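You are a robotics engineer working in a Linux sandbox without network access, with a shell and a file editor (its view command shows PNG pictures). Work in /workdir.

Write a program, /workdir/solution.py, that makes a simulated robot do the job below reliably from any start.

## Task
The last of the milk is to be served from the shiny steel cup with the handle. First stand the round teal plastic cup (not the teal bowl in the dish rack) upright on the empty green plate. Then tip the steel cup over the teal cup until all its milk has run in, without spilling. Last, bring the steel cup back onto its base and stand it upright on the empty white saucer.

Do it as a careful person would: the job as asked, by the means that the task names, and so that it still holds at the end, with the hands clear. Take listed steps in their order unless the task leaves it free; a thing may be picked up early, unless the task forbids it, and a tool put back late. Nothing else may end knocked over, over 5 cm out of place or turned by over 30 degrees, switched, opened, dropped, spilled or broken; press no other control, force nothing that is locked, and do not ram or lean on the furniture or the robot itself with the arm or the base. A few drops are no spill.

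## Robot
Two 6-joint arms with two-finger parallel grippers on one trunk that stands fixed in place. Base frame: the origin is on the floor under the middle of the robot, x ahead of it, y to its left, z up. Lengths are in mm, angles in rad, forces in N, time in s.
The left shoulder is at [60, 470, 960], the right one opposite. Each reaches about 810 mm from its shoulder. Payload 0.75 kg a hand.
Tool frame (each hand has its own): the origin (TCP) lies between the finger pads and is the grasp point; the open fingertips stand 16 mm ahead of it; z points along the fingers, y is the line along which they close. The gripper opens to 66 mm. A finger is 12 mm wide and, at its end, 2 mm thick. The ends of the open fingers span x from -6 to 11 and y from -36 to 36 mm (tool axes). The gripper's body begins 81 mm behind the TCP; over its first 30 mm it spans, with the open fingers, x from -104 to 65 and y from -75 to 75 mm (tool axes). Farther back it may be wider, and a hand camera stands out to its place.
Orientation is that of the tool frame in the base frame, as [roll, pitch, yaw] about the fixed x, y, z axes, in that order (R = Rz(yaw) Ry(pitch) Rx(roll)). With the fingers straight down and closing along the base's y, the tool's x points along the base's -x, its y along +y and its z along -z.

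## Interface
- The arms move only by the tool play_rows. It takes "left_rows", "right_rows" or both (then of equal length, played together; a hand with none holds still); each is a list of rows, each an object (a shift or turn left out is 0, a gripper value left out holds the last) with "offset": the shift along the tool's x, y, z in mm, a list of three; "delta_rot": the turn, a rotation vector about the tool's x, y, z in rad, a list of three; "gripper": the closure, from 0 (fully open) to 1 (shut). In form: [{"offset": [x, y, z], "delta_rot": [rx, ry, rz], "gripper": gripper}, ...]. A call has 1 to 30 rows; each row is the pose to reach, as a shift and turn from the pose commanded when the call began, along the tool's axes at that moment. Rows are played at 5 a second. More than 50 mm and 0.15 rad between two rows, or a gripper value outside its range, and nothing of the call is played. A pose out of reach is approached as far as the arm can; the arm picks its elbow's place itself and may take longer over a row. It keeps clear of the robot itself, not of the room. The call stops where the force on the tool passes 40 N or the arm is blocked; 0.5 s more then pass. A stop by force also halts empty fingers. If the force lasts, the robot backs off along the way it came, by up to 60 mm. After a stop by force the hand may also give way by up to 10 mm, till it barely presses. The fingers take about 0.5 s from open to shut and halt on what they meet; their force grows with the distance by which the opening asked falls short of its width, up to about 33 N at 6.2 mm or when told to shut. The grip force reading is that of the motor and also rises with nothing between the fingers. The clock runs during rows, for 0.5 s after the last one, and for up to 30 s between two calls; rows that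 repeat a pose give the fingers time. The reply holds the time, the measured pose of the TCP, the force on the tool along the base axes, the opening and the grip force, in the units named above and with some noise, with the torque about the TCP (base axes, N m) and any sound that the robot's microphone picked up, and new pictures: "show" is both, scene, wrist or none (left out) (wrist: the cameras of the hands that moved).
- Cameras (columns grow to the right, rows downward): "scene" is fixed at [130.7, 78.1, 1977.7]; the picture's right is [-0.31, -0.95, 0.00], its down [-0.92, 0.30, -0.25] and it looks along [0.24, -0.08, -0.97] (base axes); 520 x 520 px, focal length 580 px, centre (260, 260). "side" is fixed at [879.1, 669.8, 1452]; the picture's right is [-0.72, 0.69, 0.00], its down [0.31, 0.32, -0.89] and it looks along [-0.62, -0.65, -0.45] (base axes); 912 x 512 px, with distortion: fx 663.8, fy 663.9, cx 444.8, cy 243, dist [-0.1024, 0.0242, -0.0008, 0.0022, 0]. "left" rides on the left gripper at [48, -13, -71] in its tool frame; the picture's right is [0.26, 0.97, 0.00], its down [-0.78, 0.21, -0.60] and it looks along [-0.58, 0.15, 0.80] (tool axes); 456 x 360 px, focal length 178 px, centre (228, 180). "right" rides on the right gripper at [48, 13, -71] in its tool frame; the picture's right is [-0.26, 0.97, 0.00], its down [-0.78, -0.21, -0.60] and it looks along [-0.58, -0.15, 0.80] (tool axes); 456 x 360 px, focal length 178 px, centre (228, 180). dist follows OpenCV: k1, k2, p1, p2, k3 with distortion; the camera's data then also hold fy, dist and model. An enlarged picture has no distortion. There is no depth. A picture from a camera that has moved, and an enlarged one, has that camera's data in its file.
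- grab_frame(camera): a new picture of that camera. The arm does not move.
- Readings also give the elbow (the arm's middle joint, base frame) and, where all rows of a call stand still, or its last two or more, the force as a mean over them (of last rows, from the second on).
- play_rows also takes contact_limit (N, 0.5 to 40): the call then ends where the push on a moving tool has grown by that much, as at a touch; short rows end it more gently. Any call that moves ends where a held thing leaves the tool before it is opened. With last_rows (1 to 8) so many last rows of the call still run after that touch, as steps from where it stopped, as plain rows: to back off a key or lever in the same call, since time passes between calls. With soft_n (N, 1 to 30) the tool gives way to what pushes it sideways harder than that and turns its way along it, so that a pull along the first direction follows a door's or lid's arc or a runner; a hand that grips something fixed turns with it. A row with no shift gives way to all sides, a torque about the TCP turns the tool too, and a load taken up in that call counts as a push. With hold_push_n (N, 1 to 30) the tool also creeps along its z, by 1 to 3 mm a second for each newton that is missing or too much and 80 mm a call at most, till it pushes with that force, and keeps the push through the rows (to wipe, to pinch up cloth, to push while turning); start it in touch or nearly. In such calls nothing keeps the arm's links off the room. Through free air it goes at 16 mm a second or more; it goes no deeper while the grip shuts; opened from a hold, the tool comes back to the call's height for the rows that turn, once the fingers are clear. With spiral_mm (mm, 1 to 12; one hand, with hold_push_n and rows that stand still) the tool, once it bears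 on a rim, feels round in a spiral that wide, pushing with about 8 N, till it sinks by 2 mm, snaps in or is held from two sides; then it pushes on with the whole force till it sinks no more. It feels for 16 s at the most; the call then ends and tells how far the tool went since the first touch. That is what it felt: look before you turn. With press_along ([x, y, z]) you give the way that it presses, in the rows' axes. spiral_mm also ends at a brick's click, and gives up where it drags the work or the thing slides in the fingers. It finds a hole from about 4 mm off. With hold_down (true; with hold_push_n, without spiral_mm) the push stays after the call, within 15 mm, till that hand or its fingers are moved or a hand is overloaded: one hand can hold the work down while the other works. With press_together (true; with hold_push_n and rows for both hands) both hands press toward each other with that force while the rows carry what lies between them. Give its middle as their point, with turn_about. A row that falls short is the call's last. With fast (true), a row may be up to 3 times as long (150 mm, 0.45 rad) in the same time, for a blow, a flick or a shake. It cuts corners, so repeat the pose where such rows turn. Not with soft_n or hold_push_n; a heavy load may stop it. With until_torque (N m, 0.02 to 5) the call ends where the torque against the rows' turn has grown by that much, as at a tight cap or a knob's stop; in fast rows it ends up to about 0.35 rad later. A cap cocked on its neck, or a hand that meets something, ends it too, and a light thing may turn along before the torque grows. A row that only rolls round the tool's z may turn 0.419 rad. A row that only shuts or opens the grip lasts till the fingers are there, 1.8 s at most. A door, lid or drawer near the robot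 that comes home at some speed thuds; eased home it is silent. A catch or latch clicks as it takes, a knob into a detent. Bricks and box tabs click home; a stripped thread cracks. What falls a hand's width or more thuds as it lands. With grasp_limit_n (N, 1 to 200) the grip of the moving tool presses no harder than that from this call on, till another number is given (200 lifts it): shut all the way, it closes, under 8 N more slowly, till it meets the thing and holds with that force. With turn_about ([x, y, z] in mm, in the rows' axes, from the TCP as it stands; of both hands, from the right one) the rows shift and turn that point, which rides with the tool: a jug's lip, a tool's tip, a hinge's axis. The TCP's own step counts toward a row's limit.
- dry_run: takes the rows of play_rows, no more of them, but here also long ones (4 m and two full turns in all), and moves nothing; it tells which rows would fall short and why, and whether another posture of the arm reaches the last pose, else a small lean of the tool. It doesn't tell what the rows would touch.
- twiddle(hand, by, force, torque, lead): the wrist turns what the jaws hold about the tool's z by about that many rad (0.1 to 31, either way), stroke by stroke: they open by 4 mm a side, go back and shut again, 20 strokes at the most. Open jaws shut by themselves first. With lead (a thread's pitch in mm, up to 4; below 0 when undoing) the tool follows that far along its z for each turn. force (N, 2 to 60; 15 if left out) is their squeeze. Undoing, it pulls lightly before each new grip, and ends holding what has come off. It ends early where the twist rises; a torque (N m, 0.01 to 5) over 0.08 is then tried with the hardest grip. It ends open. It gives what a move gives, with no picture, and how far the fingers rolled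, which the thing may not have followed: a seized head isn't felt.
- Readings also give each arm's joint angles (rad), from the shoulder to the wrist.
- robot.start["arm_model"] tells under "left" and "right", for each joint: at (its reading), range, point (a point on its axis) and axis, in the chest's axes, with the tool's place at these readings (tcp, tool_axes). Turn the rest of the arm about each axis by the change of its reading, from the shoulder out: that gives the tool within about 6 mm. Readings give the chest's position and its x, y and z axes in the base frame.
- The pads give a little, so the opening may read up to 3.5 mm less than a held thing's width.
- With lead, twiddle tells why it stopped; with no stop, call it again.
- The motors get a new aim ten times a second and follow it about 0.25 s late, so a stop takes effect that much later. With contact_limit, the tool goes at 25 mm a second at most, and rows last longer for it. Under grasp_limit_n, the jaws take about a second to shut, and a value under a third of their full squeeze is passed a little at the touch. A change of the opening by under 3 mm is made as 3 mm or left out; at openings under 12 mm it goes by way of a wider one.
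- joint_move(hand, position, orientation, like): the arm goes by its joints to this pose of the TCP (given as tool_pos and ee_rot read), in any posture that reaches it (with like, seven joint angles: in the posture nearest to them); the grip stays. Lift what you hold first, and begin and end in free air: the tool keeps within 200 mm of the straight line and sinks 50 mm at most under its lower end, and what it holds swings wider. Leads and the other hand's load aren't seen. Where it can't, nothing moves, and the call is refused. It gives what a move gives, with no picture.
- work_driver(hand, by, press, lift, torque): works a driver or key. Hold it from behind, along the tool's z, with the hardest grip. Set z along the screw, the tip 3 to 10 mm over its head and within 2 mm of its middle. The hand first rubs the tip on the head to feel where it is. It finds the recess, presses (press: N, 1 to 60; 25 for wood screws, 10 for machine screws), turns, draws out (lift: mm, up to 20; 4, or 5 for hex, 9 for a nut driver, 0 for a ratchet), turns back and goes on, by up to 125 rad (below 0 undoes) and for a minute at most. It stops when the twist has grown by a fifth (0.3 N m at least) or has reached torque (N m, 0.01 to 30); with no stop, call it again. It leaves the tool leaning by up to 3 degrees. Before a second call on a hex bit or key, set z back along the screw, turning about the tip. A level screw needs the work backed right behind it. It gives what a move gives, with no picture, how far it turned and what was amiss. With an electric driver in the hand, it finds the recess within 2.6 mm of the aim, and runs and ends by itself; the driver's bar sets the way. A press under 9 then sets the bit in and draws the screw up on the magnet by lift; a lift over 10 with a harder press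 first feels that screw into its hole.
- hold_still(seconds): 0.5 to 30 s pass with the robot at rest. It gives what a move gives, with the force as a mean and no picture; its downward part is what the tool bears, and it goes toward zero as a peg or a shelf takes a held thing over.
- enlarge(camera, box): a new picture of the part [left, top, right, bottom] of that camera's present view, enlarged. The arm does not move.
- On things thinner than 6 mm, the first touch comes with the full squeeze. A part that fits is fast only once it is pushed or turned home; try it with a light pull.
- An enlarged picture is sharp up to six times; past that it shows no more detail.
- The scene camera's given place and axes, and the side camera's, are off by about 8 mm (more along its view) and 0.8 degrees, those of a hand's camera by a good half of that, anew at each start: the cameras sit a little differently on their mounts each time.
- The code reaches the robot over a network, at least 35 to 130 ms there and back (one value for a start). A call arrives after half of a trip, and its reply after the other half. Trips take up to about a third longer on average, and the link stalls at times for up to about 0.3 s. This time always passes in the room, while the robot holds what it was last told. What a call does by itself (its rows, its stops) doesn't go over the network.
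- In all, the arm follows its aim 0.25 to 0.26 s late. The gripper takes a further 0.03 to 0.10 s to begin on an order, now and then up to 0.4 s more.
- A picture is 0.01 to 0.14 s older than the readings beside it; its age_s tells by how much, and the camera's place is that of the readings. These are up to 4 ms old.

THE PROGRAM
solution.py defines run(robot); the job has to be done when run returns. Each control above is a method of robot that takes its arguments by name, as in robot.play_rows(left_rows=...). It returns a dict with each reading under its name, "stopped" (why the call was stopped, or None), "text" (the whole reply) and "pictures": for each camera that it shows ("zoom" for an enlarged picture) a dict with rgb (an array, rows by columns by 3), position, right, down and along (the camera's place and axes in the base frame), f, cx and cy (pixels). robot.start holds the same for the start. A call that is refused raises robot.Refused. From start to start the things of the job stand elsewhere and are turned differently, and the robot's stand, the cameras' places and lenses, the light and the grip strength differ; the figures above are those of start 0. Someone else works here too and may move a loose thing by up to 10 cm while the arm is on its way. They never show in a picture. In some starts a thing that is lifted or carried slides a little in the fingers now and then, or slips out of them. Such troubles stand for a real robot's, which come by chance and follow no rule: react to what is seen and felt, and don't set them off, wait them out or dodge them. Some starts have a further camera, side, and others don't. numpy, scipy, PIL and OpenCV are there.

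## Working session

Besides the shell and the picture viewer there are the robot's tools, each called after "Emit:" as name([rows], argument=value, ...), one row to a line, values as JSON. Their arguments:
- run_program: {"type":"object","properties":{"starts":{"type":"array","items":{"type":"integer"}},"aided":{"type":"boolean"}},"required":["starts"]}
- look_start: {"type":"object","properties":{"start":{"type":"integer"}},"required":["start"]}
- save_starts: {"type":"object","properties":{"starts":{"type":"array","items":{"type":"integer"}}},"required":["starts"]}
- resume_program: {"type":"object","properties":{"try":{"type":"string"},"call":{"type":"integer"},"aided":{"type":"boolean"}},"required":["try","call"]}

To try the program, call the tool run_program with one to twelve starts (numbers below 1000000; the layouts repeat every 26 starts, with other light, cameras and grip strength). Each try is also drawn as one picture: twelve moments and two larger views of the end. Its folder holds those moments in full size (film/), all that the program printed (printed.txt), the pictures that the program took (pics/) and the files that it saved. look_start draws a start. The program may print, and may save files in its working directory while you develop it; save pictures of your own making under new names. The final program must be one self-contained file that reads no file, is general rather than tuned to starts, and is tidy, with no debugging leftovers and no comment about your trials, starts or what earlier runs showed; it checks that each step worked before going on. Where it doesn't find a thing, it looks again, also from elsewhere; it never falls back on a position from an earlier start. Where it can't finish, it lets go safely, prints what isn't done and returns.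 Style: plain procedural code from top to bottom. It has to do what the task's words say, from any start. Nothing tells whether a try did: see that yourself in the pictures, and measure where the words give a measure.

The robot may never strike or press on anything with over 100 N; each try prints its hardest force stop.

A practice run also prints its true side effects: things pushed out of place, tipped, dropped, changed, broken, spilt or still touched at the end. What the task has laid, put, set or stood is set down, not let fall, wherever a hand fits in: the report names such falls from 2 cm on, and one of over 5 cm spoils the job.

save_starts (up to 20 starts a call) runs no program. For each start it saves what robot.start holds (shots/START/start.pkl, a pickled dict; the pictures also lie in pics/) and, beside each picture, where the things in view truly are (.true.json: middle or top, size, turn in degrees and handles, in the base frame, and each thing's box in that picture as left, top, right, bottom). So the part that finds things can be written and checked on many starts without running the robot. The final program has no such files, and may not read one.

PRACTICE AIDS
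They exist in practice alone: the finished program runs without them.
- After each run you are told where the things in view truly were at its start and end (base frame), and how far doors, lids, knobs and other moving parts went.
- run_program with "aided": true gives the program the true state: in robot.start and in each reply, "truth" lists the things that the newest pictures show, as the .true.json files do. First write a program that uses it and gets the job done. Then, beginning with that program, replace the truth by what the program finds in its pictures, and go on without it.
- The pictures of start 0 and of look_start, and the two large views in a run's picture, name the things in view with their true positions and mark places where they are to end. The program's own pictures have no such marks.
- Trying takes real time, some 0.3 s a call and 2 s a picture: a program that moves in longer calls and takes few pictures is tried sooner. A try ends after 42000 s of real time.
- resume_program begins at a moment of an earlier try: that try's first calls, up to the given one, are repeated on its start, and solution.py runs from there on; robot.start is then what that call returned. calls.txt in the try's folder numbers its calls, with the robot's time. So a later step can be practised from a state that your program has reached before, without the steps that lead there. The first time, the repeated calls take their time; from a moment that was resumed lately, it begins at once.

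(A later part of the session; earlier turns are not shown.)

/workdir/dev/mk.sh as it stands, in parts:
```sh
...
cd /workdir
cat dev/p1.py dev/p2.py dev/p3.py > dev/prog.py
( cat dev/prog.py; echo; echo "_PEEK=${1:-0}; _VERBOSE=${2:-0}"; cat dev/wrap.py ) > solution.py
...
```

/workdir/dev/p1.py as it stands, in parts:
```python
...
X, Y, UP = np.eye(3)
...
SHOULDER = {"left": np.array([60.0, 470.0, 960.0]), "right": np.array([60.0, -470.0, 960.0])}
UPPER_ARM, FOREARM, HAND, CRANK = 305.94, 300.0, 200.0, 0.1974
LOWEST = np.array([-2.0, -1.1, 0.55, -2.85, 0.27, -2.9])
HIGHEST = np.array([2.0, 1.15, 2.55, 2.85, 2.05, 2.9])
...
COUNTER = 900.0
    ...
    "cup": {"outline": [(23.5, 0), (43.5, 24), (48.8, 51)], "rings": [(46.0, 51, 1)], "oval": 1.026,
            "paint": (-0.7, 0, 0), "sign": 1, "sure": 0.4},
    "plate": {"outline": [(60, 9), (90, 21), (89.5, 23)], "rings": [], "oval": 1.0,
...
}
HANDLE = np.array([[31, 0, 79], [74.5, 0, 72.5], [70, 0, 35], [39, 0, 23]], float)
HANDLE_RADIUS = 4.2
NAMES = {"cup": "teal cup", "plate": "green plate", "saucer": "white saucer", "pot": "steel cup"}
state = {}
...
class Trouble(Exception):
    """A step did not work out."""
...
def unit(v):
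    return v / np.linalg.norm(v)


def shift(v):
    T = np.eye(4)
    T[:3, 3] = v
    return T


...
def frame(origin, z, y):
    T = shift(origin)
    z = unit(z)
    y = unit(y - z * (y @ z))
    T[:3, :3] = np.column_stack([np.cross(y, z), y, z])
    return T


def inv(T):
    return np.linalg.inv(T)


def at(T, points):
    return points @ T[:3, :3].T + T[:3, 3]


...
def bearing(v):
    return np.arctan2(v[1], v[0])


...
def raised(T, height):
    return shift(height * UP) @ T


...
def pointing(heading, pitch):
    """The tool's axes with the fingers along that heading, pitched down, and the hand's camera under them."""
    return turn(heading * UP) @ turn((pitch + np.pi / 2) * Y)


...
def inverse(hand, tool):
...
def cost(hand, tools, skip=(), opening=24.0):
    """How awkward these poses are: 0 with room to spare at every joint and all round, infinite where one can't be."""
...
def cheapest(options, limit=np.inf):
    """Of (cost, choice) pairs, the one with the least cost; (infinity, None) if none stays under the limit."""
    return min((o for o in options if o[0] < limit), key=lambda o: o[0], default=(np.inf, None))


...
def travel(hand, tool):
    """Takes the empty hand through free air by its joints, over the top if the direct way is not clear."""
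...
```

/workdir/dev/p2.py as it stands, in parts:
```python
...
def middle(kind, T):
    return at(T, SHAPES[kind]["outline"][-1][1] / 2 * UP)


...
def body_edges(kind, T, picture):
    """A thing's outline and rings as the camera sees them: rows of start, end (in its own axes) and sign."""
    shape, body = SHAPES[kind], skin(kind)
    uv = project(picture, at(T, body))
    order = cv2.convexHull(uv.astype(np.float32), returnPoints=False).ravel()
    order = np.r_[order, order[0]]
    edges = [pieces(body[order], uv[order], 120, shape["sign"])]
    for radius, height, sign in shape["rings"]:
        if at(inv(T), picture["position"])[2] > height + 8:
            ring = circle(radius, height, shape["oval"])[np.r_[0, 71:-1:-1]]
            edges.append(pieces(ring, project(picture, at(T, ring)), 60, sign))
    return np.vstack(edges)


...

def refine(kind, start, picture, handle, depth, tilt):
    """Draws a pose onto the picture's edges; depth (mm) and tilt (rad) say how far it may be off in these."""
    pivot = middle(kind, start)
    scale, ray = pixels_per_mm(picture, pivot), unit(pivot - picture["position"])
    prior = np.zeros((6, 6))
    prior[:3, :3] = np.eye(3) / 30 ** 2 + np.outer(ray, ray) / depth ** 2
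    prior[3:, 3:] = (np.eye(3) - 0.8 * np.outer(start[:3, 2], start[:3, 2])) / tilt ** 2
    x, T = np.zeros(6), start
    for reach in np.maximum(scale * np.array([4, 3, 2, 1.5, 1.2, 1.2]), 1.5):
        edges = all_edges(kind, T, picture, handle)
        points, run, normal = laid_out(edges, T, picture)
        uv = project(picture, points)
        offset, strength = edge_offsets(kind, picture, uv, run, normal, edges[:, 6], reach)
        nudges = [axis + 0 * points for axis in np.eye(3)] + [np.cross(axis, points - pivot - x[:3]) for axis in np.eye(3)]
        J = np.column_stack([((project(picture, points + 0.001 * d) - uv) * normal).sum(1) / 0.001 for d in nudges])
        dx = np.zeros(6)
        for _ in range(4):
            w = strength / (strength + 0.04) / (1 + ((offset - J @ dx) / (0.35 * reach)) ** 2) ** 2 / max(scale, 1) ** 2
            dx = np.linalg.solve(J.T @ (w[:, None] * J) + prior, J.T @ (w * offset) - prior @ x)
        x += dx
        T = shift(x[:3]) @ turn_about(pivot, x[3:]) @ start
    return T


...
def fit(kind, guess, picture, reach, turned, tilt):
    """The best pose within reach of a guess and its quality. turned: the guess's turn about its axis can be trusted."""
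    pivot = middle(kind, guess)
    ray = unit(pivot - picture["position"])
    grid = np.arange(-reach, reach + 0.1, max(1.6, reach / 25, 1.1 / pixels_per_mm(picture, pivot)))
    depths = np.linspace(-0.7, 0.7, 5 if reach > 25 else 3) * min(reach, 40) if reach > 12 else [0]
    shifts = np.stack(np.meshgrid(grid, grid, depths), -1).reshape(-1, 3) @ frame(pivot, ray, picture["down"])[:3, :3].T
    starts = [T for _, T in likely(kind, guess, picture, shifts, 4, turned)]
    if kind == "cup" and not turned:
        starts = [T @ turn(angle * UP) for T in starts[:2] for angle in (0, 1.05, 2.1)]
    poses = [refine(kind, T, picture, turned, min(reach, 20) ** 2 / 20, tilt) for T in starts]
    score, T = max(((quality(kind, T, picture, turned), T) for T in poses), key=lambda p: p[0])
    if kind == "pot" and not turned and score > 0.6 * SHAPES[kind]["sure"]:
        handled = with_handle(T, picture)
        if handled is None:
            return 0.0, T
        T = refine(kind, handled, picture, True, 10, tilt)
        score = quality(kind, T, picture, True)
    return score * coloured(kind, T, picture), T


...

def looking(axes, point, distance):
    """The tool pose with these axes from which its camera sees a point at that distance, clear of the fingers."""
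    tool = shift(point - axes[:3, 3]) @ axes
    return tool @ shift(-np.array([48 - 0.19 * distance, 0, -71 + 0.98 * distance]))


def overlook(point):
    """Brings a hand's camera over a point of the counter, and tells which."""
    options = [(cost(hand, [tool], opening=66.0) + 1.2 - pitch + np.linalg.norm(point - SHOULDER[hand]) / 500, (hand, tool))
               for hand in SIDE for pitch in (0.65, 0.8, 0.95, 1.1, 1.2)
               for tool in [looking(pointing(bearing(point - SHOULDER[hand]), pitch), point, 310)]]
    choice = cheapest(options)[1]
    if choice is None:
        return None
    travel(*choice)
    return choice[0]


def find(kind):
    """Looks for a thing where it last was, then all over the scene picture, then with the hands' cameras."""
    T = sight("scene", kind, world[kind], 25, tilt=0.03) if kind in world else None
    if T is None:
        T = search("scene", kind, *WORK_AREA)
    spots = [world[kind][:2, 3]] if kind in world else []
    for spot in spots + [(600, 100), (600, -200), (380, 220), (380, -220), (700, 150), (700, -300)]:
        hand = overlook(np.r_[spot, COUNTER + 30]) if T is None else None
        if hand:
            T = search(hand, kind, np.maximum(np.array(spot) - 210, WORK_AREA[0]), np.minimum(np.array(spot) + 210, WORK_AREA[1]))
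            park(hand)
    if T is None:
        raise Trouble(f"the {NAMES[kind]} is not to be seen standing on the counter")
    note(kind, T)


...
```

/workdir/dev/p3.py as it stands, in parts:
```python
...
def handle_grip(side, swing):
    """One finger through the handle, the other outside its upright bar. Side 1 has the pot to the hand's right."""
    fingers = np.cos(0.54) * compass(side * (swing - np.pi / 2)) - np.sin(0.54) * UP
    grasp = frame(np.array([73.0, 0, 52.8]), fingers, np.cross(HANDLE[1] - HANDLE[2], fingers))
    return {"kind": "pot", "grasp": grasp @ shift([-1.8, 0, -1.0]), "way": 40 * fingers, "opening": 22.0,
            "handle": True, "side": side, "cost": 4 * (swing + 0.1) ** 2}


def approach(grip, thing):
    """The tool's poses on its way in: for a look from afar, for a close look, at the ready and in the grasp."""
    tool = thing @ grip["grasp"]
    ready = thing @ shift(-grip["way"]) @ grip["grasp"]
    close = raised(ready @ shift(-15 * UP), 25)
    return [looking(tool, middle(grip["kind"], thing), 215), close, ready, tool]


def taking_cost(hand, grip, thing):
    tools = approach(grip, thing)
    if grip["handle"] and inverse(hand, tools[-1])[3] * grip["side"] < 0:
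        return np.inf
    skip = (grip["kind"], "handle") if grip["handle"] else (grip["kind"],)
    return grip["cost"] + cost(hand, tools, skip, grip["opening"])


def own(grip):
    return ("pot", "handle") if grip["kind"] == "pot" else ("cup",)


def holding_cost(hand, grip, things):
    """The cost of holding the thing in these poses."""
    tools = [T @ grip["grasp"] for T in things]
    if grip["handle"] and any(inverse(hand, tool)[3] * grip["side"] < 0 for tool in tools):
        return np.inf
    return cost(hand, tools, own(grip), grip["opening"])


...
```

View /workdir/view/a.png

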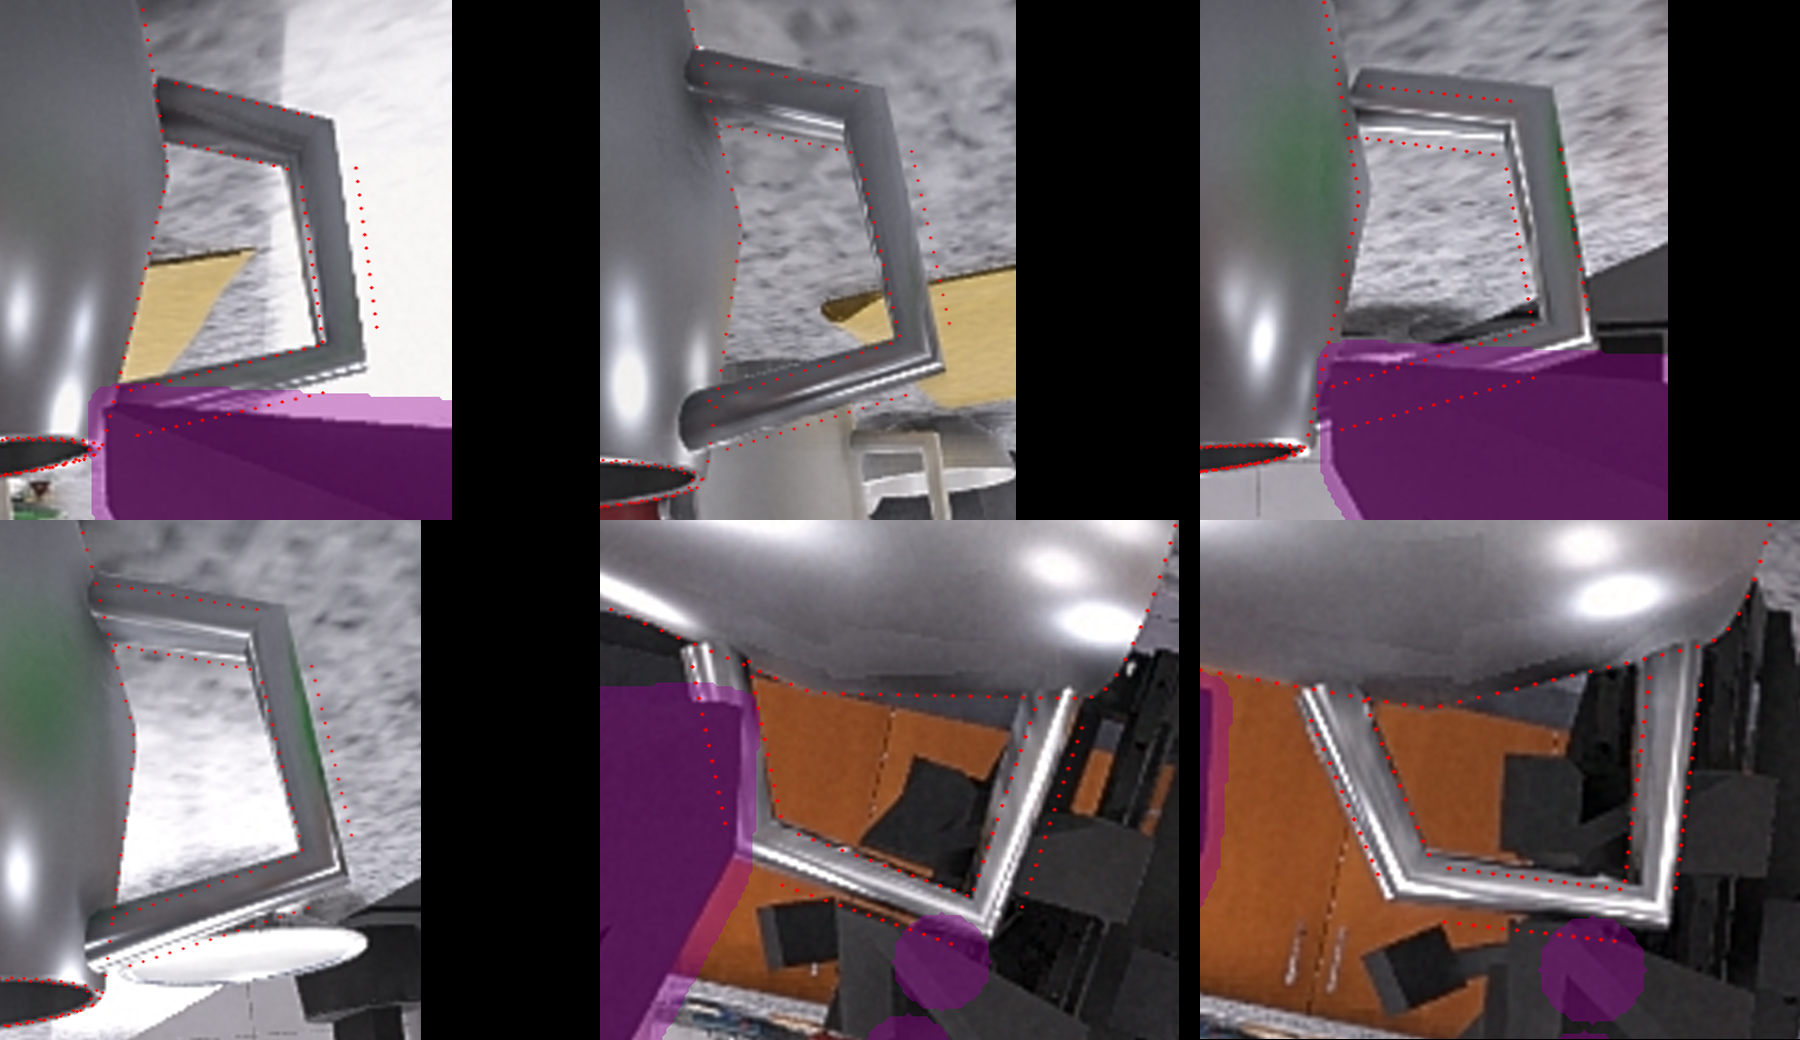

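```bash
cd /workdir && python3 - <<'EOF'
import re
def sub(f,a,b,n=1):
    s=open(f).read(); assert s.count(a)>=1,(f,a); open(f,'w').write(s.replace(a,b) if n==0 else s.replace(a,b,n))
p1,p2,p3='dev/p1.py','dev/p2.py','dev/p3.py'
sub(p1,'"paint": (-0.7, 0, 0)','"paint": (-0.7, 0, 0.6)')
sub(p1,'HANDLE = np.array([[31, 0, 79], [74.5, 0, 72.5], [70, 0, 35], [39, 0, 23]], float)\nHANDLE_RADIUS = 4.2','HANDLE = np.array([[31, 0, 78], [73.8, 0, 71.7], [69.2, 0, 34.5], [39, 0, 22.5]])\nHANDLE_RADIUS = 3.8')
sub(p1,'LOWEST = np.array([-2.0, -1.1, 0.55, -2.85, 0.27, -2.9])','LOWEST = np.array([-2.0, -1.1, 0.52, -2.85, 0.2, -2.9])')
sub(p2,'''        if at(inv(T), picture["position"])[2] > height + 8:''','''        if unit(at(inv(T), picture["position"]) - height * UP)[2] > 0.12:''')
sub(p2,'''def refine(kind, start, picture, handle, depth, tilt):
    """Draws a pose onto the picture's edges; depth (mm) and tilt (rad) say how far it may be off in these."""''','''def refine(kind, start, picture, handle, depth, tilt, spin):
    """Draws a pose onto the picture's edges; depth (mm), tilt and spin (rad) say how far it may be off in these."""''')
sub(p2,'''    prior[3:, 3:] = (np.eye(3) - 0.8 * np.outer(start[:3, 2], start[:3, 2])) / tilt ** 2''','''    prior[3:, 3:] = start[:3, :3] @ np.diag(1 / np.array([tilt, tilt, spin]) ** 2) @ start[:3, :3].T''')
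sub(p2,'''min(reach, 20) ** 2 / 20, tilt) for T in starts]''','''min(reach, 20) ** 2 / 20, tilt, tilt / 3 if turned else 0.2) for T in starts]''')
sub(p2,'''refine(kind, handled, picture, True, 10, tilt)''','''refine(kind, handled, picture, True, 10, tilt, 0.1)''')
sub(p2,'''def looking(axes, point, distance):
    """The tool pose with these axes from which its camera sees a point at that distance, clear of the fingers."""
    tool = shift(point - axes[:3, 3]) @ axes
    return tool @ shift(-np.array([48 - 0.19 * distance, 0, -71 + 0.98 * distance]))


def overlook(point):
    """Brings a hand's camera over a point of the counter, and tells which."""
    options = [(cost(hand, [tool], opening=66.0) + 1.2 - pitch + np.linalg.norm(point - SHOULDER[hand]) / 500, (hand, tool))
               for hand in SIDE for pitch in (0.65, 0.8, 0.95, 1.1, 1.2)
               for tool in [looking(pointing(bearing(point - SHOULDER[hand]), pitch), point, 310)]]
    choice = cheapest(options)[1]
    if choice is None:
        return None
    travel(*choice)
    return choice[0]
''','''def looking(hand, heading, pitch, point, distance):
    """The tool pose from which its camera sees a point at that distance, between the fingers."""
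    ray = distance * unit(np.array([-0.21, 0.13 * SIDE[hand], 0.97]))
    return shift(point) @ pointing(heading, pitch) @ shift(-ray - state["lens"][hand]["position"])


def overlook(hands, point, distance):
    """Brings the camera of one of these hands steeply over a point, and tells which."""
    options = []
    for hand in hands:
        for pitch in np.arange(0.5, 1.25, 0.1):
            tool = looking(hand, bearing(point - SHOULDER[hand]), pitch, point, distance)
            far = np.linalg.norm(point - SHOULDER[hand]) / 500
            options.append((cost(hand, [tool], opening=66.0) - 2 * pitch + far, (hand, tool)))
    choice = cheapest(options)[1]
    if choice is None:
        raise Trouble("no hand's camera can be brought over the place")
    travel(*choice)
    return choice[0]
''')
sub(p2,'''        hand = overlook(np.r_[spot, COUNTER + 30]) if T is None else None
        if hand:
''','''        if T is None:
            hand = overlook(SIDE, np.r_[spot, COUNTER + 30], 310)
''')
sub(p3,'''    grasp = frame(np.array([73.0, 0, 52.8])''','''    grasp = frame(np.array([72.4, 0, 52.3])''')
sub(p3,'''for a look from afar, for a close look, at the ready and in the grasp."""
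    tool = thing @ grip["grasp"]
    ready = thing @ shift(-grip["way"]) @ grip["grasp"]
    close = raised(ready @ shift(-15 * UP), 25)
    return [looking(tool, middle(grip["kind"], thing), 215), close, ready, tool]
''','''for a close look, at the ready and in the grasp."""
    ready = thing @ shift(-grip["way"]) @ grip["grasp"]
    return [raised(ready @ shift(-15 * UP), 25), ready, thing @ grip["grasp"]]
''')
sub(p3,'''    if grip["handle"] and inverse(hand, tools[-1])[3] * grip["side"] < 0:
        return np.inf
    skip''','''    skip''')
sub(p3,'''    tools = [T @ grip["grasp"] for T in things]
    if grip["handle"] and any(inverse(hand, tool)[3] * grip["side"] < 0 for tool in tools):
        return np.inf
    return cost(hand, tools, own(grip), grip["opening"])
''','''    return cost(hand, [T @ grip["grasp"] for T in things], own(grip), grip["opening"])
''')
EOF
sed -n '/^def take/,/^def check_hold/p' dev/p3.py | head -5
```

```text
def take(hand, grip):
    """Goes in by three looks, each nearer than the last, and closes the fingers."""
    kind, thing = grip["kind"], world[grip["kind"]]
    if opening_of(hand) < 60:
        open_to(hand, 66)
```

```bash
cd /workdir && grep -n "pot" runs/016_start17/out.txt | tail -8 | cut -c1-200; ls runs/016_start17/ runs/016_start17/film | head -40; ls runs/016_start17/pics | tail -5
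```

```text
362:[ 366.9 c271]   #96 guide left pot 0.44 [ 312.4 -212.3  972.1] yaw -175 lean [1.8 0.7] moved [-7.2  7.6  1.3] true [ 315.9 -215.1] foot 985.0 yaw -174 tilt 2
368:[ 372.1 c274]   #98 guide left pot 0.41 [ 267.6 -201.6  988. ] yaw 167 lean [17.  43.7] moved [-4.6 -4.  -2.3] true [ 291. -204.] foot 978.0 yaw 166 tilt 44
376:[ 376.6 c279]   #100 guide left pot 0.76 [ 273.4 -181.6  985.4] yaw 160 lean [20.7 51.4] moved [2.7 5.9 2.8] true [ 301. -190.] foot 965.0 yaw 157 tilt 53
384:[ 382.1 c284]   #102 guide left pot 0.70 [ 271.9 -181.3  989.9] yaw 157 lean [20.  61.9] moved [1.9 0.7 2.2] true [ 303. -193.] foot 963.0 yaw 157 tilt 64
390:[ 387.4 c287]   #104 guide left pot 0.65 [ 265.1 -185.   990.1] yaw 158 lean [28.8 74.6] moved [-0.8  0.6  2.3] true [ 303. -204.] foot 959.0 yaw 179 tilt 79
396:[ 392.8 c290]   #106 guide left pot 0.57 [ 268.  -191.8  992.9] yaw 164 lean [32.5 86.9] moved [-2.9 -2.7 -0.1] true [ 312. -209.] foot 959.0 yaw -91 tilt 92
402:[ 397.7 c293]   #108 guide left pot 0.75 [ 282.3 -193.2 1003.3] yaw 173 lean [ 31.3 101. ] moved [2.  1.1 1.1] true [ 328. -210.] foot 953.0 yaw -31 tilt 105
408:[ 401.2 c296]   #110 guide left pot 0.65 [ 296.5 -197.1 1020.6] yaw 161 lean [ 39.8 114. ] moved [1.2 2.2 2.5] true [ 343. -213.] foot 952.0 yaw -10 tilt 119
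runs/016_start17/:
calls.txt
film
film.png
log.pkl
out.txt
pics
printed.txt
solution.py

runs/016_start17/film:
00_0s.png
01_18s.png
02_55s.png
03_99s.png
04_153s.png
05_209s.png
06_314s.png
07_438s.png
08_525s.png
09_607s.png
10_699s.png
11_771s.png
516_zoom.png
520_left.json
520_left.png
523_right.json
523_right.png
```

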